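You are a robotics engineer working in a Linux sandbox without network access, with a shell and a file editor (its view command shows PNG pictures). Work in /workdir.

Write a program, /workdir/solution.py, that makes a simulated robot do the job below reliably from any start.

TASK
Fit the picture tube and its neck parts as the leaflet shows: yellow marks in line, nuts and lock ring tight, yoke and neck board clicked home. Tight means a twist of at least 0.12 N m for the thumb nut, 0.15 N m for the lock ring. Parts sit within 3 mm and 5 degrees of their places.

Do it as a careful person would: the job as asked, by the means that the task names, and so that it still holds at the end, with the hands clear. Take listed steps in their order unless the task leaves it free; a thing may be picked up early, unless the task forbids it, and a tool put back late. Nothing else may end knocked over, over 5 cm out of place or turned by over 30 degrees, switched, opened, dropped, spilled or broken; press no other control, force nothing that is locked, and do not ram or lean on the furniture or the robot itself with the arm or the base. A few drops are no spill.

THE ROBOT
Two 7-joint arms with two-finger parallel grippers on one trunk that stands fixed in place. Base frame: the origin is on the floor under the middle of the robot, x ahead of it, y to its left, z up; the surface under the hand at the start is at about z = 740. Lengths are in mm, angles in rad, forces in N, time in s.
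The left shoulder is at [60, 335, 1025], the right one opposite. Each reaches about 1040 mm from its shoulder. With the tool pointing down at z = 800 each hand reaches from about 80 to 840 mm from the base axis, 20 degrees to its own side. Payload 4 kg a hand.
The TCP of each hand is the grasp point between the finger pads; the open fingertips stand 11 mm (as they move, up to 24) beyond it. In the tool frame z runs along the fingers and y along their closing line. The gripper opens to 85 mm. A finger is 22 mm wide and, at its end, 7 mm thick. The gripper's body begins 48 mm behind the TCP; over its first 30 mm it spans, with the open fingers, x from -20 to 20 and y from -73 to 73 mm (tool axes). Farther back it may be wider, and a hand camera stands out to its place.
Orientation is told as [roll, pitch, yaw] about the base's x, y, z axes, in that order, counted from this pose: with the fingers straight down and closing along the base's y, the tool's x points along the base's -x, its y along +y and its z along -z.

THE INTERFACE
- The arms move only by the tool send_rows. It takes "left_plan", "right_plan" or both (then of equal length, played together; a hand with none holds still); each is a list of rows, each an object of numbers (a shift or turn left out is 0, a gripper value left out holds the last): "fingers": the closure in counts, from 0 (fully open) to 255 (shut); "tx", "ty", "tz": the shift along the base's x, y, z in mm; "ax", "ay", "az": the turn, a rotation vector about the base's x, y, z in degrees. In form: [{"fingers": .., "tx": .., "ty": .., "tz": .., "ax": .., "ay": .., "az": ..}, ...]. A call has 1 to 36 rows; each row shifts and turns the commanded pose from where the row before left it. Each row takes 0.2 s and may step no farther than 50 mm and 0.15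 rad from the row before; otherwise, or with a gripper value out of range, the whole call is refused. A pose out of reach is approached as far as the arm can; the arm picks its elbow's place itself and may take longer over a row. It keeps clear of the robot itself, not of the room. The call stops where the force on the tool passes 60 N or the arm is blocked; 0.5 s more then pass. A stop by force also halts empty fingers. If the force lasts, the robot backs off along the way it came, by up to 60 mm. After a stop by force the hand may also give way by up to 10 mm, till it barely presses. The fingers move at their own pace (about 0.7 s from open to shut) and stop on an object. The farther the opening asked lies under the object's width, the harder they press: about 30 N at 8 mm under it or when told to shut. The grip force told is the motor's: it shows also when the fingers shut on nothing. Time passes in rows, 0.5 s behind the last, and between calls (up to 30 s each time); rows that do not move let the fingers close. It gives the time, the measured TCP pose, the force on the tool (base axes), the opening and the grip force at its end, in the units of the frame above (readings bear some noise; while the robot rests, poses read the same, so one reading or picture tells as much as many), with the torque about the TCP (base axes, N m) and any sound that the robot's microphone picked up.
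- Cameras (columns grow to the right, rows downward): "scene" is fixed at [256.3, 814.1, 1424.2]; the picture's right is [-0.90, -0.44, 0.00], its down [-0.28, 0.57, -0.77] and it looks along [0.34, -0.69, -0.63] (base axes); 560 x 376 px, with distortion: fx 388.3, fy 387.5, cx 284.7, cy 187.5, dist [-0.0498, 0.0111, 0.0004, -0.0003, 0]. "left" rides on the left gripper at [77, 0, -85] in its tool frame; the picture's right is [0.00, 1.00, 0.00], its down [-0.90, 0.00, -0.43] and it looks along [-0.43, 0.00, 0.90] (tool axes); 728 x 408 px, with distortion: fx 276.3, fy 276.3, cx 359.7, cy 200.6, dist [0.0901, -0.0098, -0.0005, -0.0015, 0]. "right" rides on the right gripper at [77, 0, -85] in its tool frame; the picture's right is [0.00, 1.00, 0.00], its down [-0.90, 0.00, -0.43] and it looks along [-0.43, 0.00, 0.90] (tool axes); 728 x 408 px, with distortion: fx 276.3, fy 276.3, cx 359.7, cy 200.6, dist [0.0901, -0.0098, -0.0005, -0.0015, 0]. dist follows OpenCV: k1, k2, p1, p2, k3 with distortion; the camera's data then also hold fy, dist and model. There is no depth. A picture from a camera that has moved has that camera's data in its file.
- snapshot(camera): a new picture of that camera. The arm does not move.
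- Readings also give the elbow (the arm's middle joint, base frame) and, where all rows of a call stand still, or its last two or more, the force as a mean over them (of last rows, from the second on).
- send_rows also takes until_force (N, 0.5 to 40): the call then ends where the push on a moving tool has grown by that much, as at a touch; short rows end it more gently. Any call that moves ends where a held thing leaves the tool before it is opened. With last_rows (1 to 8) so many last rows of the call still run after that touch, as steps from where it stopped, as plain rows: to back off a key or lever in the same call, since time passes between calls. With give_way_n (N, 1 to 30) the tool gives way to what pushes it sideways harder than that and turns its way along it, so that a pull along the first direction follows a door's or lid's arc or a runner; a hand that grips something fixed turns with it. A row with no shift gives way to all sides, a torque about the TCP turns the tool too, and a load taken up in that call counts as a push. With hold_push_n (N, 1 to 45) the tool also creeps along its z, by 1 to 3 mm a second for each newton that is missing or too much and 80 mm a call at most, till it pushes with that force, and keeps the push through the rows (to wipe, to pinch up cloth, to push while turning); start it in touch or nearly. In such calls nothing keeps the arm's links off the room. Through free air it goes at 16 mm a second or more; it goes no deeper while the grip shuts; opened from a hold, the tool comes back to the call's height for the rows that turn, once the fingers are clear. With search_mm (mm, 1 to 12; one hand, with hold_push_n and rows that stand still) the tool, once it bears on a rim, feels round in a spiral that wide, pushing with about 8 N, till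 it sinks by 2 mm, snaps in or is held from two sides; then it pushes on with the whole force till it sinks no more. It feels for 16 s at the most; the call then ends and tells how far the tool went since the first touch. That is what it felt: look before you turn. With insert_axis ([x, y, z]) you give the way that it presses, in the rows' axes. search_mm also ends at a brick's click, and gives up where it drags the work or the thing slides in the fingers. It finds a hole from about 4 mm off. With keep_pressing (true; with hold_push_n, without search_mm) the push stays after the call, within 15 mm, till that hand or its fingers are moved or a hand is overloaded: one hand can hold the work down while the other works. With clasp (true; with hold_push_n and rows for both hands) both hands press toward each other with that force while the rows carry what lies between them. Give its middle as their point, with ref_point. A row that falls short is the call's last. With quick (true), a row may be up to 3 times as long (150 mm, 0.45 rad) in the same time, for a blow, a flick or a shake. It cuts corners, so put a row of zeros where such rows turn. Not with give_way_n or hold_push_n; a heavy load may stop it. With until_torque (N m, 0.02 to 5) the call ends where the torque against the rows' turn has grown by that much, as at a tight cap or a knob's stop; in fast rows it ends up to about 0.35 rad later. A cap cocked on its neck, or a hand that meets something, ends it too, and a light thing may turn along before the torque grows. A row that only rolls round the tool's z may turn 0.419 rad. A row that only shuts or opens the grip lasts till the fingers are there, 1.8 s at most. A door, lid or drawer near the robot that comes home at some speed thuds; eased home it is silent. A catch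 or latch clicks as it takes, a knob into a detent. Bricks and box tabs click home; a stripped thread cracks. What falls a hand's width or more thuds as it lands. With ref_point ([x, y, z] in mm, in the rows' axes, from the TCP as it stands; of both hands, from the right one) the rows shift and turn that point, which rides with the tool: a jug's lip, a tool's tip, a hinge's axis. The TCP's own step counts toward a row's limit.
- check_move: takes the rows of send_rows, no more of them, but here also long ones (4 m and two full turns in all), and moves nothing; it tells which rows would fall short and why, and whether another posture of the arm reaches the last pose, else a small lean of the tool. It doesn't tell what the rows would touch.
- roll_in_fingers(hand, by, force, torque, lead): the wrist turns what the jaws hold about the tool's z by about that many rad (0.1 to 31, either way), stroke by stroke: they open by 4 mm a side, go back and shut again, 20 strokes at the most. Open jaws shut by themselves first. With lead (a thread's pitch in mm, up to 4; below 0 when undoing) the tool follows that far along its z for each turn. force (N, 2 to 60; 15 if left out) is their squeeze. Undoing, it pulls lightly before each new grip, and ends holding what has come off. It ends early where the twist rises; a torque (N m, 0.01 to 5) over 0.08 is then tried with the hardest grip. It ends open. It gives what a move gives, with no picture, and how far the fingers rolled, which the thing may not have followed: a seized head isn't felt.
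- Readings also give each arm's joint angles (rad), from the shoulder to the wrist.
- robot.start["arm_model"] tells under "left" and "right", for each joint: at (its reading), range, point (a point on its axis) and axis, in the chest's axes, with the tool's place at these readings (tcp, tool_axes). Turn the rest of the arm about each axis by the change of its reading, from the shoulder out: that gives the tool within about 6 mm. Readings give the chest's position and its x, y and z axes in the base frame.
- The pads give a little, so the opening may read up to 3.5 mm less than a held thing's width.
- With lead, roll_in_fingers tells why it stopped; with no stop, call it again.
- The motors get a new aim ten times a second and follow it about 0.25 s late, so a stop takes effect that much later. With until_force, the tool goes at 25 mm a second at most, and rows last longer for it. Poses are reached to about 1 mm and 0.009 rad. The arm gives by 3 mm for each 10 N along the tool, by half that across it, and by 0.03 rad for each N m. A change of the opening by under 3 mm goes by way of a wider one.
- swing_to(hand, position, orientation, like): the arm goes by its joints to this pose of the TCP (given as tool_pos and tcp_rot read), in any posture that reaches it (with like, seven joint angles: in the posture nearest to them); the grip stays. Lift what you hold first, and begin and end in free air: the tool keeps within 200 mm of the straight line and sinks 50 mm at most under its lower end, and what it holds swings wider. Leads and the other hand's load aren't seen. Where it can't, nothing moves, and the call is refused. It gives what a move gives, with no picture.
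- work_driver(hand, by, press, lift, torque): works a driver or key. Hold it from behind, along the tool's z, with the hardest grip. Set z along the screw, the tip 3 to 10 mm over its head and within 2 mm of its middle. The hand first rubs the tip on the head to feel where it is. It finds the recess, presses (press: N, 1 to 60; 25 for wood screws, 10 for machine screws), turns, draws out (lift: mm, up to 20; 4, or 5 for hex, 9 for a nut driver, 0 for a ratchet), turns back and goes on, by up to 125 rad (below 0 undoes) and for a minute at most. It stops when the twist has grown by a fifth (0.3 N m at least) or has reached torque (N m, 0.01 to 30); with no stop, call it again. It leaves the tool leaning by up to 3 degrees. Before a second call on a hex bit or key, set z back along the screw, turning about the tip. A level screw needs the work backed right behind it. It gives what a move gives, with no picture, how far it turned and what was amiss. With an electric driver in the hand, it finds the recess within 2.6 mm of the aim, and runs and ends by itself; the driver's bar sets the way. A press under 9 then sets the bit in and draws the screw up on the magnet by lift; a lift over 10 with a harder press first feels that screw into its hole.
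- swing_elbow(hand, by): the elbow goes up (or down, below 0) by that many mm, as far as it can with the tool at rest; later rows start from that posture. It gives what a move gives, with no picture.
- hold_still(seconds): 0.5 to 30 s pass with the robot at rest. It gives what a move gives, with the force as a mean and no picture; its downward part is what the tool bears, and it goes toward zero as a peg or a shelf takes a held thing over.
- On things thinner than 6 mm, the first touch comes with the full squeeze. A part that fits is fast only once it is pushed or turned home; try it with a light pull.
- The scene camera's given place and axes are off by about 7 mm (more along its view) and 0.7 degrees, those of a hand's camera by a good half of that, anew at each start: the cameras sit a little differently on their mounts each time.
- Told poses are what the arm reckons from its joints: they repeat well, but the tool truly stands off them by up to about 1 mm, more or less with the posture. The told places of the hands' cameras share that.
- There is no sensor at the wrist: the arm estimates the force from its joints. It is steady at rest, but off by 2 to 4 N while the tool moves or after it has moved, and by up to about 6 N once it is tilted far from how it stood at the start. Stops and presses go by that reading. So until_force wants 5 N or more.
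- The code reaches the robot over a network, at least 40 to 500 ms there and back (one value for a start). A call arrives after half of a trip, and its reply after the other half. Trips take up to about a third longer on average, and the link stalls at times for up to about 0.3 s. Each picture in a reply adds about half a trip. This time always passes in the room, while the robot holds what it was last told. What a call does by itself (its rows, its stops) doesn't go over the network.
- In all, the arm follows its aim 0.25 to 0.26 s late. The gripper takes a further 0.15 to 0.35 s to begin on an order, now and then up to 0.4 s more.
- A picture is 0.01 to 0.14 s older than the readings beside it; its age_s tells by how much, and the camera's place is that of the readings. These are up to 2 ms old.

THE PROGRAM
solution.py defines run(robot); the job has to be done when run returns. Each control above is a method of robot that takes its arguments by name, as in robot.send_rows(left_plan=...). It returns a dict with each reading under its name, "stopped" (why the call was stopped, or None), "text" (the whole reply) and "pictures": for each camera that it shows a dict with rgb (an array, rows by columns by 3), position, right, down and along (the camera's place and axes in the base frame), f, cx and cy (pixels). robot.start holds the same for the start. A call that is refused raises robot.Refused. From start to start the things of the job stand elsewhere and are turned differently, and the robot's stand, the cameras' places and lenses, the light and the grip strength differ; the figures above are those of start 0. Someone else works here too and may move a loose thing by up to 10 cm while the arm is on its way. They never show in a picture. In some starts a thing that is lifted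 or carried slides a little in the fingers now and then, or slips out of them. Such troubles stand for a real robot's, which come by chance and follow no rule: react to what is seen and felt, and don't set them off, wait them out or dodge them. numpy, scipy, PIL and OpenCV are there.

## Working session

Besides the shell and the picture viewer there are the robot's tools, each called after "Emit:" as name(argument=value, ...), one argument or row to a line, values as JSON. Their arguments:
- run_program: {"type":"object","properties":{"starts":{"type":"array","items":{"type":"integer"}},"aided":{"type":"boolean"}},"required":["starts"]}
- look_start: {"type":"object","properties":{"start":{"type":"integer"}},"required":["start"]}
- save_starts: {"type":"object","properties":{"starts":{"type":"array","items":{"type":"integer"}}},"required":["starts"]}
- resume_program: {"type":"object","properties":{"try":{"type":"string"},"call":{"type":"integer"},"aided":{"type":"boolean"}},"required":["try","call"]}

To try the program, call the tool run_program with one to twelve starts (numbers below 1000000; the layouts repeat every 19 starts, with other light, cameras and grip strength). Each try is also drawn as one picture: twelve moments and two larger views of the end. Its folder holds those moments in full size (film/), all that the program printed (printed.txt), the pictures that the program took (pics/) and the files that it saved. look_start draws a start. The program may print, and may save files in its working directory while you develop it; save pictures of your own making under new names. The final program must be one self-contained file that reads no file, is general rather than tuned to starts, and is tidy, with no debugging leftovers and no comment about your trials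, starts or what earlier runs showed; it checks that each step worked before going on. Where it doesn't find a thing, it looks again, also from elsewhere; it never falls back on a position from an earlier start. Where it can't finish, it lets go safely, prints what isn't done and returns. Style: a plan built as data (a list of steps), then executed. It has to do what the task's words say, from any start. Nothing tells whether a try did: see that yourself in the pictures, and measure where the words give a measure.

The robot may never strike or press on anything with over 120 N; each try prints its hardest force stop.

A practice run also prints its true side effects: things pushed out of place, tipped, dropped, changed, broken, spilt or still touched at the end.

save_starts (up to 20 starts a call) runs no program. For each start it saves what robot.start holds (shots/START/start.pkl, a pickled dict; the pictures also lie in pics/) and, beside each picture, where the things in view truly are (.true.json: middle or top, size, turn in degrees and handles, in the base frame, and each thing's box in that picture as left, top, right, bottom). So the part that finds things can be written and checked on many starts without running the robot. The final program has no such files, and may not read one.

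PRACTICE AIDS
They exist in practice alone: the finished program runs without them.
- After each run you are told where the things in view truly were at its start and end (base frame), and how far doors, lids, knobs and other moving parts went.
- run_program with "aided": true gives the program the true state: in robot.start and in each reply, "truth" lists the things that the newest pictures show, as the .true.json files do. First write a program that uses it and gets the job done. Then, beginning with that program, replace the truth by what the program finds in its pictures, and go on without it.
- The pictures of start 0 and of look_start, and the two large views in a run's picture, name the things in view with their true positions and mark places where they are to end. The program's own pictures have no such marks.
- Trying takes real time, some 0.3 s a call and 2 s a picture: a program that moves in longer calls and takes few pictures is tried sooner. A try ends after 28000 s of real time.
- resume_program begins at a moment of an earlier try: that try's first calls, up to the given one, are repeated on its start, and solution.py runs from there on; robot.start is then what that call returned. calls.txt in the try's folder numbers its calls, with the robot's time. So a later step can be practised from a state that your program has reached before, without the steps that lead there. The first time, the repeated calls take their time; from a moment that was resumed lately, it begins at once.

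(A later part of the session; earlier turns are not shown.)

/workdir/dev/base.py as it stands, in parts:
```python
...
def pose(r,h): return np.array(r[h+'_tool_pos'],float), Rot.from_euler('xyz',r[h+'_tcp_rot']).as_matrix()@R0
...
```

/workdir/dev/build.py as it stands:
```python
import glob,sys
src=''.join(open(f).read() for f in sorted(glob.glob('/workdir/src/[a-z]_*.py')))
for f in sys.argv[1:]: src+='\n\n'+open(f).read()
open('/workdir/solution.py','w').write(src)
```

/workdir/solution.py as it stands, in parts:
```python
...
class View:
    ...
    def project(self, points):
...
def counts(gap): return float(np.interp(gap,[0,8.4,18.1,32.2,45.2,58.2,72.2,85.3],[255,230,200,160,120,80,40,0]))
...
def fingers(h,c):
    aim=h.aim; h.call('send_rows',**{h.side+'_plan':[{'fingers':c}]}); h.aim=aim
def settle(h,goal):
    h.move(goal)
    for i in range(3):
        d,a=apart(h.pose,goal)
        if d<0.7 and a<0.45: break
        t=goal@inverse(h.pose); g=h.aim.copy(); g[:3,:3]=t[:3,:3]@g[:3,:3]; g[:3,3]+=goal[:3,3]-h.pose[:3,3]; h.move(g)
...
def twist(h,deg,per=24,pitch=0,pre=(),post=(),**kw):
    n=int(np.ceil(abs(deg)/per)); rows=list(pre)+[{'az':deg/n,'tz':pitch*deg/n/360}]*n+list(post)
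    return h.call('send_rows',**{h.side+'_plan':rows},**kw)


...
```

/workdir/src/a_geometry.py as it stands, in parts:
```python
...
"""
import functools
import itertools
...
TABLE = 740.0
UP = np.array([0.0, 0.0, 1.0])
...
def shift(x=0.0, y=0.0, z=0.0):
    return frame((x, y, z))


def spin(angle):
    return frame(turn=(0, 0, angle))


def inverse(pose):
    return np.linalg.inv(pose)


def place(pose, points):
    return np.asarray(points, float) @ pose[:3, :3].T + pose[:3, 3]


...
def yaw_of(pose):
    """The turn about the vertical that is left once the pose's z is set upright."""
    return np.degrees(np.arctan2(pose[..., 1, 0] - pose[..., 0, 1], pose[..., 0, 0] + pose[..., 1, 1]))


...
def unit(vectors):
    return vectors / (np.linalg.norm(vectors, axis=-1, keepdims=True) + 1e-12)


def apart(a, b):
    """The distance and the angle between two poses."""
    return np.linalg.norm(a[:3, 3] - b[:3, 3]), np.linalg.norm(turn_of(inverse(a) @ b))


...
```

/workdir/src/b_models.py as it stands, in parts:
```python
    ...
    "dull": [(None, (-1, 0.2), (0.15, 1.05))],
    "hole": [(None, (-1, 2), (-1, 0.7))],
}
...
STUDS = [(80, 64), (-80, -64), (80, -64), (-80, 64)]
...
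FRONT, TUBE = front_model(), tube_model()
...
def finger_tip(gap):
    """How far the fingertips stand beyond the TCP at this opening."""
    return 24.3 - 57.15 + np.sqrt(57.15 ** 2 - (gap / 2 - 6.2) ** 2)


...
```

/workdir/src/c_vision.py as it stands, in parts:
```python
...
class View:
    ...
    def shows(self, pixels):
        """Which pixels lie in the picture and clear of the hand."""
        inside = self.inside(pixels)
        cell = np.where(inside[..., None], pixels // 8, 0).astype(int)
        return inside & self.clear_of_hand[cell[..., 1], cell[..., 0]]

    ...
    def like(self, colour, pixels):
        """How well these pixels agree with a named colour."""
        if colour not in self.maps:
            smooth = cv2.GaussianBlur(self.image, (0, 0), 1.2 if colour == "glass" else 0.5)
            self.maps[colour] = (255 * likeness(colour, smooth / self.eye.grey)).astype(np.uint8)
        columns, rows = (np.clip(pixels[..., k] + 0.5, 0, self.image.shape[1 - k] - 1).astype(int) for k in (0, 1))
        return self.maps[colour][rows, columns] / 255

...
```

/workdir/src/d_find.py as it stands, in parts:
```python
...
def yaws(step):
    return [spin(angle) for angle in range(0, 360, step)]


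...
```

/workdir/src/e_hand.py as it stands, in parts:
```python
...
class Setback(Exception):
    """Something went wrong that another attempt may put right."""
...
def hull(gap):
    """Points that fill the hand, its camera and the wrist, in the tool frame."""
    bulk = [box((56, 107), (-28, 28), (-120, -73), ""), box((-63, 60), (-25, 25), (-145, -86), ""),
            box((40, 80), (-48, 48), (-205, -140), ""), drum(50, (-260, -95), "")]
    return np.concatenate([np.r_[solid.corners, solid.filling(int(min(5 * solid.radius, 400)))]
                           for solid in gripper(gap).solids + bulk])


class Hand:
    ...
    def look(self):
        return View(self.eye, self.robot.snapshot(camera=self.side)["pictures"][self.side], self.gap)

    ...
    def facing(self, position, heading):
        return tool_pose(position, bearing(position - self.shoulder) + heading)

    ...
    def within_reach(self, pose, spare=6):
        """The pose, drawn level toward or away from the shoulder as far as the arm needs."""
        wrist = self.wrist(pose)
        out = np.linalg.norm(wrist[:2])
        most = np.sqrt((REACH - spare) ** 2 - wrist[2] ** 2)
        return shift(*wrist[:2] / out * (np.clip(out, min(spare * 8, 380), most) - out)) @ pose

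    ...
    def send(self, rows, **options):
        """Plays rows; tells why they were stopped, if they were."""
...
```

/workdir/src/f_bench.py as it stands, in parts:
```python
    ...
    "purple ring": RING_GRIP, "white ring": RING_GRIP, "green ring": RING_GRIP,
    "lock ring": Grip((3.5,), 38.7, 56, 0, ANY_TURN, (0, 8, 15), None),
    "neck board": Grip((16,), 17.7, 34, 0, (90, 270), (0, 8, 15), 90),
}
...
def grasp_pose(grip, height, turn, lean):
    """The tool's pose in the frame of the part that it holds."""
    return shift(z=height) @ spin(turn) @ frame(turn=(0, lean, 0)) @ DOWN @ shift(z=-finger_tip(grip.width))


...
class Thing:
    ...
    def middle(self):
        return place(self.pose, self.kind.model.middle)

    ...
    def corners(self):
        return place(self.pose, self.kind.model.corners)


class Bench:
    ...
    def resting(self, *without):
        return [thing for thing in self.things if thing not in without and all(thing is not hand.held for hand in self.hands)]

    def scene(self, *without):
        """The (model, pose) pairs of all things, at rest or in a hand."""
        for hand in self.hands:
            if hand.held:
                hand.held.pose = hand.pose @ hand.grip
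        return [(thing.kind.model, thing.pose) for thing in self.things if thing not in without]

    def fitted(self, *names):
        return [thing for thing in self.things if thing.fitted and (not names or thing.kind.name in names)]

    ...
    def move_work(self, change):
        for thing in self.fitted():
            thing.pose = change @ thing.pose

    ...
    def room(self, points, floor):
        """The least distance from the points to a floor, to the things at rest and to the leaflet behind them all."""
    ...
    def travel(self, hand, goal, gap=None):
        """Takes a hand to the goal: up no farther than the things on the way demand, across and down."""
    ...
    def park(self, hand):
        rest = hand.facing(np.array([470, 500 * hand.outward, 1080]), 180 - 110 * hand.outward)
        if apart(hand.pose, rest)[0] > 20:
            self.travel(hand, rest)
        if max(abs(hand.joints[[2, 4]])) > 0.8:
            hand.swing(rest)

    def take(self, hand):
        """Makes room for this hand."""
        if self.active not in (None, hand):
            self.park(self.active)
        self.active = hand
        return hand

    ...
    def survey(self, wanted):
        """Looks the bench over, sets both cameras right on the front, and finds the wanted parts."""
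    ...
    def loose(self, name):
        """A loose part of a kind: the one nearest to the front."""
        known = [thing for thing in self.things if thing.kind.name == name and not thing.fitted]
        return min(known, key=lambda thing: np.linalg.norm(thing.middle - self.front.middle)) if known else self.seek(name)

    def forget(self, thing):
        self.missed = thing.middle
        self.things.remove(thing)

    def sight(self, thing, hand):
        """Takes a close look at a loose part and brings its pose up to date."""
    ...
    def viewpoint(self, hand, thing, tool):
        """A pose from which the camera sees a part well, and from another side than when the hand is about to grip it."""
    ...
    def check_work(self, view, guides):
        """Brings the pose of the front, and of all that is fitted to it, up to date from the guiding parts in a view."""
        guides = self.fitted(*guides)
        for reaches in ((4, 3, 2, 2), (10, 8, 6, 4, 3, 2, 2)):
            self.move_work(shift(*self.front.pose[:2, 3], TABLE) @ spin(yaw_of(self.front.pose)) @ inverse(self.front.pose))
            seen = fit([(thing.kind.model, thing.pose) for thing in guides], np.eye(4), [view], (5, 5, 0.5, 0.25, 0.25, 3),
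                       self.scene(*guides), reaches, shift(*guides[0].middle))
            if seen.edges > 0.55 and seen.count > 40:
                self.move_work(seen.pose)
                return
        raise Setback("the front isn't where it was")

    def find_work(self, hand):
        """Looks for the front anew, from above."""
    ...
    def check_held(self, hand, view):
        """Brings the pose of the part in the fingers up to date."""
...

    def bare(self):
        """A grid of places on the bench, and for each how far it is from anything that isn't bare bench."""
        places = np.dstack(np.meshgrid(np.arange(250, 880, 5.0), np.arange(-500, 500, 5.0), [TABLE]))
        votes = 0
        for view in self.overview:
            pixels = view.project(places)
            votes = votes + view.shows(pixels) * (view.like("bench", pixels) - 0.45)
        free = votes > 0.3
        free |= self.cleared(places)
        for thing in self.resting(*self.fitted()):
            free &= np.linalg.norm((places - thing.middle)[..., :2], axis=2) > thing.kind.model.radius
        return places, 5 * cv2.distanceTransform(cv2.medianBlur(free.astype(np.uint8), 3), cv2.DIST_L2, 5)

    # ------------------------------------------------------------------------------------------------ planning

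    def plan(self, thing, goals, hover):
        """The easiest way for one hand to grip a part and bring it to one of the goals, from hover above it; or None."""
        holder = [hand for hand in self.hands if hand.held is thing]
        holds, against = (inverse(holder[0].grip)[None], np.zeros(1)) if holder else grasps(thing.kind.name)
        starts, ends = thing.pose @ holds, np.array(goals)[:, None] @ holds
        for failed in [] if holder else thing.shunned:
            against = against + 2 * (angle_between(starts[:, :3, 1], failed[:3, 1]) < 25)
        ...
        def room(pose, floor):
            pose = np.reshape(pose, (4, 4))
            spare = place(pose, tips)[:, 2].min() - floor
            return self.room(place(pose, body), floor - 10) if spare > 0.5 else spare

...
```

```bash
cd /workdir && python3 - <<'E'
s=open('src/f_bench.py').read()
a=s.index('    def bare(self)'); b=s.index('    # ------------------------------------------------------------------------------------------------ planning')
s=s[:a]+'''    def bare(self, views, under_front=False):
        """A grid of places on the bench, and for each how far it is from anything that isn't bare bench."""
        places = np.dstack(np.meshgrid(np.arange(250, 880, 5.0), np.arange(-500, 500, 5.0), [TABLE]))
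        votes = 0
        for view in views:
            pixels = view.project(places)
            votes = votes + view.shows(pixels) * (view.like("bench", pixels) - 0.4)
        free = cv2.medianBlur((votes > 0.3).astype(np.uint8), 3) > 0
        beyond = abs(place(inverse(self.front.pose), places) - FRONT.middle) - np.ptp(FRONT.corners, axis=0) / 2
        free[beyond[..., :2].max(axis=2) < 20] = under_front
        for thing in self.resting(*self.fitted()):
            free &= np.linalg.norm((places - thing.middle)[..., :2], axis=2) > thing.kind.model.radius
        return places, 5 * cv2.distanceTransform(free.astype(np.uint8), cv2.DIST_L2, 5)

'''+s[b:]
open('src/f_bench.py','w').write(s)
s=open('src/b_models.py').read()
s=s.replace('''    "hole": [''','''    "bench": [(None, (-1, 0.12), (0.6, 1.24))],
    "hole": [''')
open('src/b_models.py','w').write(s)
E
cat > src/g_job.py <<'E'


# -------------------------------------------------------------------------------------------------------- job

# Where a part belongs: the fitted part that carries it and its pose on that part when home; the fitted parts by which
# the camera finds the place; the heights above home at which the hand stops to look; how far above home the part comes
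# to rest (the rest of the way is thread); whether it clicks.
Seat = namedtuple("Seat", "carrier home guides stops rest clicks")
# A thread's pitch, the opening between strokes, and the twist that counts as tight.
Thread = namedtuple("Thread", "pitch opening torque")


class Job(Bench):
    """The steps of the assembly."""

    def __init__(self, robot):
        super().__init__(robot)
        self.seated = {}

    def home(self, seat):
        return self.fitted(seat.carrier)[0].pose @ seat.home

    # ---------------------------------------------------------------------------------------- picking and putting

    def rests(self, thing):
        """Upright poses on bare bench, where both hands reach the part, the best first."""
        places, free = self.bare(self.overview)
        radius = np.linalg.norm(thing.kind.model.corners[:, :2], axis=1).max()
        far = np.max([np.linalg.norm((places - hand.shoulder)[..., :2], axis=2) for hand in self.hands], axis=0)
        cost = np.maximum(far, 560) - 4 * np.minimum(free, radius + 45) + 1e4 * (free < radius + 8)
        poses = []
        while len(poses) < 48 and cost.min() < 5e3:
            spot = places[np.unravel_index(cost.argmin(), cost.shape)]
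            cost[np.linalg.norm(places - spot, axis=2) < 50] = 1e4
            poses += [shift(*spot) @ turn for turn in yaws(30)]
        return poses

    def choose(self, thing, seat):
        """How to bring a part straight to its seat or, failing that, to a place from which that is possible."""
        goal = shift(z=seat.rest) @ self.home(seat)
        goals = [goal] if thing.kind.marked else [goal @ turn for turn in yaws(15)]
        move = self.plan(thing, goals, seat.stops[0])
        if move:
            return move, True
        rests = self.rests(thing)
        move = rests and self.plan(thing, rests, 30)
        if not move:
            raise Setback(f"no hand can get at the {thing.kind.name}")
        return move, False

    def pick(self, thing, seat):
        """Looks at a part, grips it and lifts it; tells the move, and whether it ends at the seat."""
        hand = None
        for _ in range(6):
            move, direct = self.choose(thing, seat)
            before, tool = thing.pose, thing.pose @ move.grasp
            if move.hand is not hand:
                hand = self.take(move.hand)
                self.travel(hand, self.viewpoint(hand, thing, tool), gap=max(thing.grip.opening, 60))
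                self.sight(thing, hand)
                continue
            away = unit(UP - tool[:3, 1] * tool[2, 1])
            away *= thing.corners[:, 2].max() - place(tool, hull(thing.grip.opening))[:, 2].min() + 12
            self.travel(hand, hand.within_reach(shift(*away) @ tool, 0), gap=thing.grip.opening)
            self.sight(thing, hand)
            distance, angle = apart(before, thing.pose)
            if distance < 6 and angle < 8 and len(thing.views) > 1:
                self.grasp(hand, thing, thing.pose @ move.grasp, away)
                return move, direct
        raise Setback(f"the {thing.kind.name} can't be made out well enough")

    def grasp(self, hand, thing, tool, away):
        hand.settle(hand.within_reach(shift(*away) @ tool, 0), 0.8)
        if hand.move(tool, step=5, until_force=8):
            short = hand.pose[2, 3] - tool[2, 3]
            hand.move(shift(z=1.5) @ hand.pose)
            if short > min(5, np.ptp(thing.kind.model.corners[:, 2]) / 2):
                thing.shunned.append(tool)
                hand.move(shift(*away) @ tool)
                raise Setback(f"the fingers met something beside the {thing.kind.name}")
        else:
            hand.settle(tool, 1)
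        hand.fingers(thing.grip.squeeze)
        if abs(hand.gap - thing.grip.width) > 3:
            thing.shunned.append(tool)
            hand.fingers(thing.grip.opening)
            hand.move(shift(*away) @ tool)
            raise Setback(f"the fingers didn't close on the {thing.kind.name}")
        grip = inverse(hand.pose) @ thing.pose
        hand.held, hand.grip = thing, shift(y=-place(grip, (0, 0, thing.grip.heights[0]))[1]) @ grip
        hand.move(shift(z=25) @ hand.pose, step=8)

    def release(self, hand, rise):
        thing, hand.held = hand.held, None
        thing.pose, thing.views = hand.pose @ hand.grip, []
        hand.fingers(thing.grip.opening)
        hand.move(hand.within_reach(shift(z=rise) @ hand.pose, 0), step=25)

    def set_down(self, hand, goal=None):
        """Sets the held part on the bench."""
        thing = hand.held
        if goal is None:
            self.scene()
            rests = self.rests(thing)
            move = rests and self.plan(thing, rests, 30)
            goal = move.goal if move else shift(*thing.pose[:2, 3], TABLE) @ spin(yaw_of(thing.pose))
        self.travel(hand, shift(z=25) @ goal @ inverse(hand.grip))
        hand.move(shift(z=-4) @ goal @ inverse(hand.grip), step=3, until_force=6)
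        self.release(hand, np.ptp(thing.kind.model.corners[:, 2]) - thing.grip.heights[0] + 15)
        thing.pose = shift(z=max(0, TABLE - thing.pose[2, 3])) @ thing.pose

    def put(self, hand, seat, goal):
        """Brings the held part over its seat, looks, and lowers it till it rests there or clicks."""
        thing = hand.held
        within = inverse(self.front.pose) @ goal

        def tool(height):
            return self.front.pose @ shift(z=height) @ within @ inverse(hand.grip)

        self.travel(hand, tool(seat.stops[0]))
        for height in seat.stops:
            if height != seat.stops[0]:
                hand.settle(tool(seat.stops[0]), 1.5)
                if hand.move(tool(height), step=5, until_force=7):
                    hand.move(tool(seat.stops[0]), step=15)
                    raise Setback(f"the {thing.kind.name} met something on its way down")
            view = hand.look()
            self.check_held(hand, view)
            self.check_work(view, seat.guides)
        hand.settle(tool(seat.stops[-1]))
        if not self.insert(hand, tool(0)[2, 3], seat):
            hand.move(shift(z=tool(seat.stops[0])[2, 3] - hand.pose[2, 3]) @ hand.pose, step=10)
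            raise Setback(f"the {thing.kind.name} didn't go home")
        self.release(hand, seat.stops[0])
        thing.pose, thing.fitted = self.front.pose @ within, True

    @staticmethod
    def insert(hand, level, seat):
        """Lowers the tool to a level, feeling for the hole where the part bears on a rim; tells whether it got there."""
        def press(force):
            hand.move(shift(z=level - 3 - force / 3 - hand.pose[2, 3]) @ hand.pose, step=4, until_force=force)
            return hand.pose[2, 3] - level

        hand.clicked = False
        short = press(6)
        if short > 2.5 and not hand.clicked:
            hand.send([{}] * 3, hold_push_n=8, search_mm=3, insert_axis=[0, 0, -1])
            short = press(6)
        for force in (12, 20):
            if seat.clicks and not hand.clicked and short < 6:
                short = press(force)
        return short < 2.5 and hand.clicked >= seat.clicks

    def fit_part(self, step):
        """Fetches a loose part and puts it on its seat, setting it down and gripping it anew where need be."""
        for _ in range(3):
            thing = self.active.held if self.active.held else self.loose(step.part)
            move, direct = self.choose(thing, step.seat) if self.active.held else self.pick(thing, step.seat)
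            if direct:
                self.put(move.hand, step.seat, move.goal)
                self.seated[step.label] = thing
                return
            self.set_down(move.hand, move.goal)
        raise Setback(f"the {step.part} can't be brought to its seat")

    # ----------------------------------------------------------------------------------------------- threading

    def sweep(self, hand, point, opening):
        """The widest range of headings through which the upright hand can turn at a point."""
        headings = np.arange(30, 331, 5)
        poses = np.array([hand.facing(point, heading) for heading in headings])
        easy = np.maximum(hand.strain(poses), hand.strain(shift(z=25) @ poses)) <= 1
        clear = [ok and self.room(place(shift(z=2) @ pose, hull(opening)), TABLE) > 1.5 for ok, pose in zip(easy, poses)]
        runs = [[heading for heading, _ in run] for ok, run in itertools.groupby(zip(headings, clear), lambda pair: pair[1]) if ok]
        widest = max(runs, key=len, default=[0])
        return widest[0], widest[-1]

    def tighten(self, step):
        """Screws a seated part down, stroke by stroke, till it holds against the twist."""
        thing, seat, thread = self.seated[step.label], step.seat, step.thread
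        reach = thing.grip.heights[0] + finger_tip(thing.grip.width)
        sweeps = {hand: self.sweep(hand, place(thing.pose, (0, 0, reach)), thread.opening) for hand in self.hands}
        hand = max(self.hands, key=lambda hand: np.ptp(sweeps[hand]) + 40 * (hand is self.active))
        low, high = sweeps[hand]
        if high - low < 40:
            raise Setback(f"no hand can turn the {step.label}")
        self.travel(self.take(hand), hand.facing(place(thing.pose, (0, 0, reach + 22)), high), gap=thing.grip.opening)
        self.check_work(hand.look(), seat.guides)
        hand.settle(hand.facing(place(thing.pose, (0, 0, reach + 22)), high))
        if hand.move(shift(z=-22) @ hand.pose, step=5, until_force=8):
            hand.move(shift(z=22) @ hand.pose)
            raise Setback(f"the fingers can't get round the {step.label}")
        try:
            self.screw(hand, thing, seat, thread, high - low)
        finally:
            hand.fingers(thread.opening + 4)
            hand.move(hand.within_reach(shift(z=25) @ hand.pose, 0), step=15)

    def screw(self, hand, thing, seat, thread, sweep):
        def turning(angle, pace, lead=0.0):
            rows = int(np.ceil(abs(angle) / pace))
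            return [{"az": angle / rows, "tz": lead * angle / rows / 360}] * rows

        def stroke(angle, pace):
            start = hand.heading(hand.pose)
            left = thing.pose[2, 3] - self.home(seat)[2, 3]
            stopped = hand.send([shut] + turning(-angle, pace, thread.pitch * (left > -0.5)), until_torque=thread.torque)
            if abs(hand.gap - thing.grip.width) > 3:
                raise Setback(f"the {thing.kind.name} isn't in the fingers")
            turned = start - hand.heading(hand.pose)
            thing.pose = shift(z=-turned / 360 * thread.pitch) @ thing.pose
            return stopped

        def wind_back():
            hand.send([{"fingers": counts(thread.opening)}] + turning(high - hand.heading(hand.pose), 24))

        shut, high = {"fingers": counts(thing.grip.squeeze)}, hand.heading(hand.pose)
        while thing.pose[2, 3] > self.home(seat)[2, 3] - 3 * thread.pitch:
            nearly = thing.pose[2, 3] - self.home(seat)[2, 3] < (0.3 + sweep / 360) * thread.pitch
            stopped = stroke(sweep, 10 if nearly else 22)
            if stopped and high - hand.heading(hand.pose) > sweep - 30:
                wind_back()
            if stopped and stroke(30, 2):
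                if thing.pose[2, 3] > self.home(seat)[2, 3] + 2 * thread.pitch:
                    raise Setback(f"the {thing.kind.name} binds before it is down")
                thing.pose[2, 3] = self.home(seat)[2, 3]
                return
            wind_back()
        raise Setback(f"the {thing.kind.name} turns without getting tight")

    def draw_near(self, step):
        """Slides the front toward the robot if no upright hand reaches one of the threads."""
        threads = np.array([place(self.front.pose, point) for point in [(*stud, 90) for stud in STUDS] + [(0, 0, 200)]])

        def reached(by):
            return np.all(np.min([np.linalg.norm(threads + by + WRIST * UP - hand.shoulder, axis=1) for hand in self.hands],
                                 axis=0) < REACH - 4)

        if reached(0):
            return
        hand, views = self.active, []
        for heading in (80, 180, 280):
            self.travel(hand, hand.within_reach(hand.facing(np.r_[self.front.middle[:2] - (120, 0), 1070], heading), 35), gap=85)
            views.append(hand.look())
        places, free = self.bare(views, under_front=True)
        rim = place(self.front.pose, FRONT.points[::7])[:, :2] - places[0, 0, :2]
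        shifts = [np.array([x, y, 0.0]) for x in range(-160, 1, 5) for y in range(-120, 121, 10)]

        def clear(by):
            cells = np.clip((rim + np.linspace(0.2, 1, 6)[:, None, None] * by[:2]) / 5, 0, np.array(free.shape[::-1]) - 1)
            return free[cells[..., 1].astype(int), cells[..., 0].astype(int)].min() > 3

        by = next((by for by in sorted(shifts, key=np.linalg.norm) if reached(by - 6 * unit(by)) and clear(by)), None)
        if by is None:
            raise Setback("there is no room to bring the front within reach")
        self.slide(by)

    def slide(self, by):
        """Slides the front over the bench, held by its wall."""
        front, grip = self.front, self.front.grip
        walls = [shift(x, y) @ spin(turn) for x in range(-50, 131, 20) for y in (-80.6, 80.6) for turn in (0, 180)]
        walls += [shift(x, y) @ spin(turn) for x in (-98.75, 148.45) for y in range(-40, 41, 20) for turn in (90, 270)]
        options = []
        for hand, wall, lean in itertools.product(self.hands, walls, (0, -15, 15)):
            hold = wall @ grasp_pose(grip, grip.heights[0], 0, lean)
            tool = front.pose @ hold
            strain = hand.strain(np.array([shift(z=30) @ tool, shift(*by) @ tool])).max()
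            lever = abs(np.cross(tool[:3, 3] - front.pose[:3, 3], unit(by))[2])
            options.append((strain + lever / 40 + abs(lean) / 30 + 1e3 * (strain > 1), hand, hold))
        tips = hull(grip.opening)[:, 2] > 5
        _, hand, hold = next(option for option in sorted(options, key=lambda option: option[0])
                             if self.room(place(front.pose @ option[2], hull(grip.opening)), TABLE) > 3)
        self.travel(self.take(hand), shift(z=30) @ front.pose @ hold, gap=grip.opening)
        self.check_work(hand.look(), ["front"])
        hand.settle(shift(z=30) @ front.pose @ hold, 1)
        blocked = hand.move(front.pose @ hold, step=5, until_force=8)
        if not blocked:
            hand.fingers(0)
            start = hand.pose
            hand.move(shift(*by) @ start, step=4, until_force=30)
            self.move_work(shift(*(hand.pose - start)[:2, 3]))
            hand.fingers(grip.opening)
        hand.move(hand.within_reach(shift(z=30) @ hand.pose, 0))
        self.check_work(hand.look(), ["front"])
        if blocked or apart(shift(*by, ) @ start, shift(z=-30) @ hand.pose)[0] > 12:
            raise Setback("the front didn't slide as far as it should")

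    # ------------------------------------------------------------------------------------------------- the run

    def recover(self, trouble, attempt):
        """Puts things in order after a setback, so that the step can be tried again."""
        hand = self.active
        if hand.held and (isinstance(trouble, Slip) or hand.gap < hand.held.grip.width - 4):
            self.scene()
            self.forget(hand.held)
            hand.held = None
        elif "front isn't" in str(trouble):
            self.find_work(hand)
        elif hand.held and attempt % 2:
            self.set_down(hand)

    def perform(self, step, attempts=6):
        trouble = None
        for attempt in range(attempts):
            try:
                if trouble:
                    self.recover(trouble, attempt - 1)
                step.action(self, step)
                return True
            except Setback as setback:
                trouble = setback
                print(f"{step.label}: {setback}")
        return False

    def finish(self):
        """Lets go of whatever is held and takes the hands away."""
        with contextlib.suppress(Setback):
            if self.active.held:
                self.set_down(self.active)
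        with contextlib.suppress(Setback):
            self.park(self.active)


Step = namedtuple("Step", "label action part seat thread", defaults=(None, None, None))
NECK_TOP, SLEEVE_TOP = 184.4, 153.6
NUT_SEATS = [Seat("front", shift(x, y, 28), ["front"], (28, 13), 5, False) for x, y in STUDS]
LOCK_SEAT = Seat("tube", shift(z=140.1), ["tube", "yoke"], (NECK_TOP - 131, SLEEVE_TOP - 137), 3, False)


def ring_step(index, colour):
    height = 116.1 + 4 * index
    seat = Seat("tube", shift(z=height) @ spin(20 + 60 * index), ["tube", "yoke"],
                (NECK_TOP + 12 - height, SLEEVE_TOP + 6 - height), 0, False)
    return Step(f"{colour} ring {index % 2 + 1}", Job.fit_part, colour + " ring", seat)


PLAN = [
    Step("tube", Job.fit_part, "tube", Seat("front", shift(z=6), ["front"], (45, 20), 0, False)),
    *[Step(f"nut {index}", Job.fit_part, "nut", seat) for index, seat in enumerate(NUT_SEATS, 1)],
    Step("front within reach", Job.draw_near),
    *[Step(f"nut {index}", Job.tighten, None, seat, Thread(0.8, 25, 0.25)) for index, seat in enumerate(NUT_SEATS, 1)],
    Step("yoke", Job.fit_part, "yoke", Seat("tube", shift(z=80), ["tube"], (125, 111), 0, True)),
    *[ring_step(index, colour) for index, colour in enumerate(["purple"] * 2 + ["white"] * 2 + ["green"] * 2)],
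    Step("lock ring", Job.fit_part, "lock ring", LOCK_SEAT),
    Step("lock ring", Job.tighten, None, LOCK_SEAT, Thread(1.0, 48, 0.25)),
    Step("neck board", Job.fit_part, "neck board", Seat("tube", shift(z=176), ["tube", "yoke"], (30, 15), 0, True)),
]


def run(robot):
    job = Job(robot)
    left = list(PLAN)
    try:
        job.survey([step.part for step in PLAN if step.part])
        while left and job.perform(left[0]):
            left.pop(0)
    except (Setback, robot.Refused) as trouble:
        print(trouble)
    job.finish()
    print("Not done: " + ", ".join(f"{step.label} ({step.action.__name__})" for step in left) if left else "Done.")
E
sed -i 's/^import functools/import contextlib\nimport functools/' src/a_geometry.py
sed -i 's/        tips = hull(grip.opening)\[:, 2\] > 5\n//' src/g_job.py
python3 dev/build.py && python3 -c "import solution" && wc solution.py
```

```text
 1556  9564 81507 solution.py
```

```bash
cd /workdir && ls && wc src/*.py && cat dev/build.py && cat src/a_geometry.py src/b_models.py
```

```text
dev
exp
pics
runs
shots
solution.py
src
start0
  195  1033  8533 src/a_geometry.py
  105   801  6136 src/b_models.py
  252  1715 13952 src/c_vision.py
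  182  1260 10294 src/d_find.py
  148   835  7342 src/e_hand.py
  314  1949 16876 src/f_bench.py
  360  1971 18374 src/g_job.py
 1556  9564 81507 total
import glob,sys
src=''.join(open(f).read() for f in sorted(glob.glob('/workdir/src/[a-z]_*.py')))
for f in sys.argv[1:]: src+='\n\n'+open(f).read()
open('/workdir/solution.py','w').write(src)
"""Fits the picture tube and its neck parts into the television front, as the leaflet shows.

Every part has a small model of coloured convex solids. The hand cameras find a part by its colours and fit the
model's outline to the pictures; the same solids keep the hands clear. PLAN, at the end, lists the steps.
Lengths are in mm, angles in degrees, poses are 4 x 4 matrices in the base frame.
"""
import contextlib
import functools
import itertools
from collections import namedtuple

import cv2
import numpy as np
from scipy.spatial.transform import Rotation

TABLE = 740.0
UP = np.array([0.0, 0.0, 1.0])


# ---------------------------------------------------------------------------------------------------- poses

def frame(position=(0, 0, 0), turn=(0, 0, 0)):
    """The pose with this position and this rotation vector."""
    pose = np.eye(4)
    pose[:3, :3] = Rotation.from_rotvec(turn, degrees=True).as_matrix()
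    pose[:3, 3] = position
    return pose


def shift(x=0.0, y=0.0, z=0.0):
    return frame((x, y, z))


def spin(angle):
    return frame(turn=(0, 0, angle))


def inverse(pose):
    return np.linalg.inv(pose)


def place(pose, points):
    return np.asarray(points, float) @ pose[:3, :3].T + pose[:3, 3]


def turn_of(pose):
    return Rotation.from_matrix(pose[:3, :3]).as_rotvec(degrees=True)


def yaw_of(pose):
    """The turn about the vertical that is left once the pose's z is set upright."""
    return np.degrees(np.arctan2(pose[..., 1, 0] - pose[..., 0, 1], pose[..., 0, 0] + pose[..., 1, 1]))


def tilt_of(pose):
    return angle_between(pose[..., :3, 2], UP)


def wrap(angle):
    return (angle + 180.0) % 360.0 - 180.0


def bearing(vectors):
    return np.degrees(np.arctan2(np.asarray(vectors)[..., 1], np.asarray(vectors)[..., 0]))


def angle_between(a, b):
    return np.degrees(np.arccos(np.clip((a * b).sum(axis=-1), -1, 1)))


def unit(vectors):
    return vectors / (np.linalg.norm(vectors, axis=-1, keepdims=True) + 1e-12)


def apart(a, b):
    """The distance and the angle between two poses."""
    return np.linalg.norm(a[:3, 3] - b[:3, 3]), np.linalg.norm(turn_of(inverse(a) @ b))


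# --------------------------------------------------------------------------------------------------- solids

def circle(radius, z, x=0.0, y=0.0):
    angles = np.linspace(0, 2 * np.pi, int(np.clip(radius * 2.5, 16, 40)), endpoint=False)
    return np.c_[x + radius * np.cos(angles), y + radius * np.sin(angles), np.full(len(angles), float(z))]


def oblong(half_x, half_y, corner, z):
    """A rectangle with round corners."""
    points = [(sx * (half_x - corner) + corner * np.cos(a), sy * (half_y - corner) + corner * np.sin(a), z)
              for k, (sx, sy) in enumerate(((1, 1), (-1, 1), (-1, -1), (1, -1)))
              for a in np.radians(90 * k + np.linspace(0, 90, 8))]
    return np.array(points)


class Solid:
    """A convex body between two level outlines, the upper over the lower; bore is a Solid cut out of it."""

    def __init__(self, low, high, colour, bore=None, at=np.eye(4), traced=True):
        self.colour, self.bore, self.traced = colour, bore, traced
        low, high = place(at, low), place(at, high)
        after = np.roll(np.arange(len(low)), -1)
        sides = unit(np.cross(high[after] - low, high - low[after]))
        cap = np.tile(at[:3, 2], (len(low), 1))
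        self.corners = np.r_[low, high]
        self.normals = np.r_[sides, -cap[:1], cap[:1]]
        self.offsets = (self.corners @ self.normals.T).max(axis=0)
        self.middle = self.corners.mean(axis=0)
        self.radius = np.linalg.norm(self.corners - self.middle, axis=1).max()
        self.edges = [(low, low[after], sides, -cap), (high, high[after], sides, cap),
                      (low[after], high[after], sides, sides[after])]
        if bore is not None:
            self.edges += [(start, end, -side, face) for start, end, side, face in bore.edges[:2]]

    def span(self, origin, rays, faces=slice(None)):
        """How far along each ray it enters and leaves."""
        slope = rays @ self.normals[faces].T
        reach = (self.offsets[faces] - self.normals[faces] @ origin) / np.where(abs(slope) < 1e-9, 1e-9, slope)
        return np.where(slope <= -1e-9, reach, 0).max(axis=1), np.where(slope > -1e-9, reach, np.inf).min(axis=1)

    def hit(self, origin, rays):
        """How far along each unit ray it is met, or infinity."""
        depth = np.full(len(rays), np.inf)
        near = np.linalg.norm(np.cross(rays, self.middle - origin), axis=1) < self.radius
        if near.any():
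            enter, leave = self.span(origin, rays[near])
            if self.bore is not None:
                first, last = self.bore.span(origin, rays[near], slice(-2))
                enter = np.where((first <= enter) & (enter < last), last, enter)
            depth[near] = np.where(enter < leave, enter, np.inf)
        return depth

    def filling(self, count):
        """Points spread through the solid."""
        low, high = np.split(self.corners, 2)
        around, up, out = (np.arange(1, count + 1)[:, None] * (0.8192, 0.6710, 0.5497) % 1).T
        index, part = np.divmod(around * len(low), 1)
        rim = [ring[index.astype(int)] * (1 - part[:, None]) + np.roll(ring, -1, 0)[index.astype(int)] * part[:, None]
               for ring in (low, high)]
        hollow = 0 if self.bore is None else self.bore.radius / self.radius
        out = 0.95 * np.sqrt(hollow + (1 - hollow) * out)[:, None]
        low, high = (ring.mean(axis=0) + (edge - ring.mean(axis=0)) * out for ring, edge in zip((low, high), rim))
        return low + (high - low) * (0.05 + 0.9 * up[:, None])

    def distance(self, points):
        """A lower bound of each point's distance; below 0 inside."""
        return (points @ self.normals.T - self.offsets).max(axis=1)


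def box(xs, ys, zs, colour, **more):
    outline = [(xs[0], ys[0]), (xs[1], ys[0]), (xs[1], ys[1]), (xs[0], ys[1])]
    return Solid(*[np.c_[outline, [z] * 4] for z in zs], colour, **more)


def drum(radius, zs, colour, top=None, bore=None, x=0.0, y=0.0, **more):
    low = circle(radius, zs[0], x, y)
    high = np.c_[(low[:, :2] - (x, y)) * (top or radius) / radius + (x, y), low[:, 2] * 0 + zs[1]]
    hole = drum(bore, zs, colour, x=x, y=y, **more) if bore else None
    return Solid(low, high, colour, hole, **more)


class Model:
    """A thing made of solids, with points along their edges, `pitch` apart."""

    def __init__(self, solids, pitch=1.5):
        self.solids = solids
        self.colours = np.array([solid.colour for solid in solids] + [""])
        self.corners = np.concatenate([solid.corners for solid in solids])
        self.middle = (self.corners.min(axis=0) + self.corners.max(axis=0)) / 2
        self.radius = np.linalg.norm(self.corners - self.middle, axis=1).max()
        samples = []
        for index, solid in enumerate(solids):
            for start, end, face, other in (e for edges in solid.edges for e in zip(*edges) if solid.traced):
                count = max(1, int(np.linalg.norm(end - start) / pitch))
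                samples += [np.r_[start + (end - start) * (k + 0.5) / count, unit(end - start), face, other, index]
                            for k in range(count)]
        samples = np.reshape(samples, (-1, 13))
        self.points, self.tangents, self.faces, self.others = np.split(samples[:, :12], 4, axis=1)
        self.owners = samples[:, 12].astype(int)
        spread = np.arange(0, len(samples), 1 + len(samples) // 120)
        outward = (1.5 + self.radius / 45) * unit(self.faces + self.others)[spread]
        self.targets = np.concatenate([solid.filling(max(8, 100 // len(solids))) for solid in solids]
                                      + [self.points[spread] + side * outward for side in (-1, 1.5)])

    def cast(self, pose, origin, rays):
        """For each ray from origin: the index of the first solid it meets (or -1), and how far off."""
        origin, rays = place(inverse(pose), origin), rays @ pose[:3, :3]
        if not (np.linalg.norm(np.cross(rays, self.middle - origin), axis=1) < self.radius).any():
            return np.full(len(rays), -1), np.full(len(rays), np.inf)
        depths = np.array([solid.hit(origin, rays) for solid in self.solids])
        depth = depths.min(axis=0)
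        return np.where(np.isfinite(depth), depths.argmin(axis=0), -1), depth

    def distance(self, pose, points):
        points = place(inverse(pose), points)
        return np.min([solid.distance(points) for solid in self.solids], axis=0)


# ---------------------------------------------------------------------------------------------------- models

# The bounds of hue, saturation and brightness (the grey bench has 1); a colour may have several sets.
COLOURS = {
    "red": [((-3, 15), (0.33, 2), (0.2, 9))],
    "copper": [((12, 28), (0.42, 2), (0.2, 9))],
    "brown": [((19, 36), (0.3, 2), (0.3, 9))],
    "brass": [((32, 45), (0.28, 2), (0.2, 9)), ((32, 70), (0.17, 0.55), (1.2, 9))],
    "glare": [((32, 45), (0.28, 2), (0.2, 9)), ((32, 70), (0.17, 2), (1.2, 9)), (None, (-1, 2), (1.45, 9))],
    "yellow": [((40, 62), (0.42, 2), (0.55, 9))],
    "green": [((114, 154), (0.26, 2), (0.4, 9))],
    "purple": [((252, 292), (0.26, 2), (0.4, 9))],
    "glass": [((75, 190), (0.025, 0.17), (0.35, 1.3))],
    "white": [(None, (-1, 0.2), (1.15, 9))],
    "ivory": [(None, (-1, 0.3), (0.6, 9))],
    "metal": [(None, (-1, 0.22), (0.5, 9))],
    "black": [(None, (-1, 0.24), (-1, 0.62))],
    "pitch": [(None, (-1, 0.3), (-1, 0.4))],
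    "dull": [(None, (-1, 0.2), (0.15, 1.05))],
    "bench": [(None, (-1, 0.12), (0.6, 1.24))],
    "hole": [(None, (-1, 2), (-1, 0.7))],
}
BENCH_LIKE = ("ivory", "metal", "dull")
STUDS = [(80, 64), (-80, -64), (80, -64), (-80, 64)]


def front_model():
    (back, ahead), side, wall, floor = (-100, 149.7), 81.85, 19.7, 3.9
    solids = [box((122 - 17, 143), (-62, -16), (floor, 5.5), "brown", traced=False),
              drum(22, (floor, 13), "metal", top=13, x=122, y=28, traced=False),
              drum(12, (13, 21), "black", x=122, y=28, traced=False),
              box((-12, 12), (-side, -61.9), (floor, floor + 0.3), "yellow"),
              box((-12, 12), (-side - 0.3, -side + 2.8), (7.8, wall + 0.3), "yellow")]
    for xs, ys, top in (((back, ahead), (-side, 2.5 - side), wall), ((back, ahead), (side - 2.5, side), wall),
                        ((back, back + 2.5), (-side, side), wall), ((ahead - 2.5, ahead), (-side, side), wall),
                        ((back, ahead), (-side, -42.4), floor), ((back, ahead), (42.4, side), floor),
                        ((back, -55.25), (-side, side), floor), ((55.25, ahead), (-side, side), floor)):
        solids.append(box(xs, ys, (0, top), "red"))
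    for x, y in STUDS:
        solids += [drum(7, (floor, 26.5), "red", x=x, y=y), drum(2.45, (26.5, 37.2), "metal", x=x, y=y),
                   drum(2.45, (37.2, 39.2), "metal", top=1.5, x=x, y=y)]
    return Model(solids, 3)


def tube_model():
    solids = [Solid(oblong(63.5, 50.7, 18.2, 0), oblong(64.5, 51.7, 18.2, 11.9), "glass", traced=False),
              Solid(oblong(65.3, 52.5, 19, 11.9), oblong(65.3, 52.5, 19, 27.5), "metal"),
              Solid(oblong(64.5, 51.7, 18.2, 27.5), oblong(61.95, 49.4, 19.8, 37.8), "glass"),
              Solid(oblong(61.95, 49.4, 19.8, 37.8), oblong(50, 41.9, 26, 56), "black"),
              Solid(oblong(50, 41.9, 26, 56), oblong(26.05, 26.05, 26.04, 77.7), "black"),
              drum(26.04, (77.7, 103.1), "glass", top=11.8), drum(11, (103.1, 176), "clear", traced=False),
              drum(6, (176, 184), "clear", traced=False), drum(4.4, (184, 184.4), "ivory"),
              box((-12, 12), (-52.8, -51.7), (12.4, 27), "yellow"),
              box((-13, 13), (-8.04, 8.04), (-0.5, 0.2), "yellow", at=frame((0, -46.17, 47), (69.7, 0, 0)))]
    for x, y in STUDS:
        at = shift(x, y) @ spin(bearing((x, 1.128 * y)))
        solids += [drum(8.8, (21.1, 22.7), "metal", bore=3.75, at=at),
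                   box((-32, -5), (-6.8, 6.8), (21.1, 22.7), "metal", at=at)]
    return Model(solids, 2.5)


def ring_model(colour):
    return Model([drum(21.04, (0, 4), colour, bore=14.6), box((19, 29.9), (-3.74, 3.74), (0, 4), colour)], 1.2)


FRONT, TUBE = front_model(), tube_model()
NUT = Model([drum(6.74, (0, 7.7), "brass"), drum(8.15, (7.7, 17.7), "brass"), drum(8.15, (17.7, 17.9), "glare"),
             drum(2.6, (-0.05, 17.95), "hole")], 1)
YOKE = Model([drum(29.06, (0, 8.5), "ivory"), drum(28.4, (8.5, 24.9), "copper", top=22.7),
              drum(22.66, (24.9, 36.1), "black"), drum(14, (36.1, 73.6), "ivory", bore=11.6),
              box((-10.8, 10.8), (-28.9, -18), (20.3, 33.8), "yellow")])
LOCK = Model([drum(20.2, (0, 11.6), "pitch", bore=14.55), drum(20.2, (11.6, 11.8), "dull", bore=14.55)], 1.2)
BOARD = Model([drum(13, (0, 11.6), "ivory"), box((-25, 25), (-25, 25), (11.6, 13.2), "brown"),
               box((-8.85, 8.85), (-9.9, 11.9), (13.2, 27.7), "ivory"),
               box((-10.95, 10.95), (-24, -16.3), (13.2, 20.9), "yellow")])


def finger_tip(gap):
    """How far the fingertips stand beyond the TCP at this opening."""
    return 24.3 - 57.15 + np.sqrt(57.15 ** 2 - (gap / 2 - 6.2) ** 2)


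def slab(outline, span, colour, at, **more):
    return Solid(*[np.c_[outline, [z] * len(outline)] for z in span], colour, at=at, **more)


@functools.lru_cache(maxsize=None)
def gripper(gap):
    """The fingers, their links, the gripper's body and the camera, in the tool frame."""
    half, tip = gap / 2 + 0.13, finger_tip(gap)
    elbow = np.array([55.4, -63.5]) + np.array([6.7, -23.8]) * (gap / 85) ** 0.9
    pad = [(-10.9, tip - 37.3), (10.9, tip - 37.3), (10.9, tip - 3), (8.9, tip), (-8.9, tip), (-10.9, tip - 3)]
    inner = [(half + 2, tip - 37), (8, -72), (20, -82), (half + 17, tip - 46), (half + 12, tip - 37)]
    outer = [(half + 7, tip - 36), (half + 7, tip - 50), elbow + (-6, -6), elbow + (6, -4), (half + 32, tip - 47)]
    solids = []
    for side in (spin(0), spin(180)):
        across, along = side @ frame(turn=(90, 0, 0)), side @ spin(90) @ frame(turn=(90, 0, 0))
        solids += [slab(pad, (-half - 1.65, -half), "black", across), slab(pad, (-half - 6.75, -half - 1.65), "metal", across),
                   slab([(half + 6.75, tip - 5), (half + 6.75, tip - 40), (half + 16, tip - 40), (half + 11, tip - 5)],
                        (-7.5, 7.5), "black", along, traced=False),
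                   slab(inner, (-19.5, 19.5), "black", along, traced=False),
                   slab(outer, (-13.5, 13.5), "black", along, traced=False)]
    return Model(solids + [box((-20, 20), (-38, 38), (-100, -48), "black", traced=False)], 1)
```

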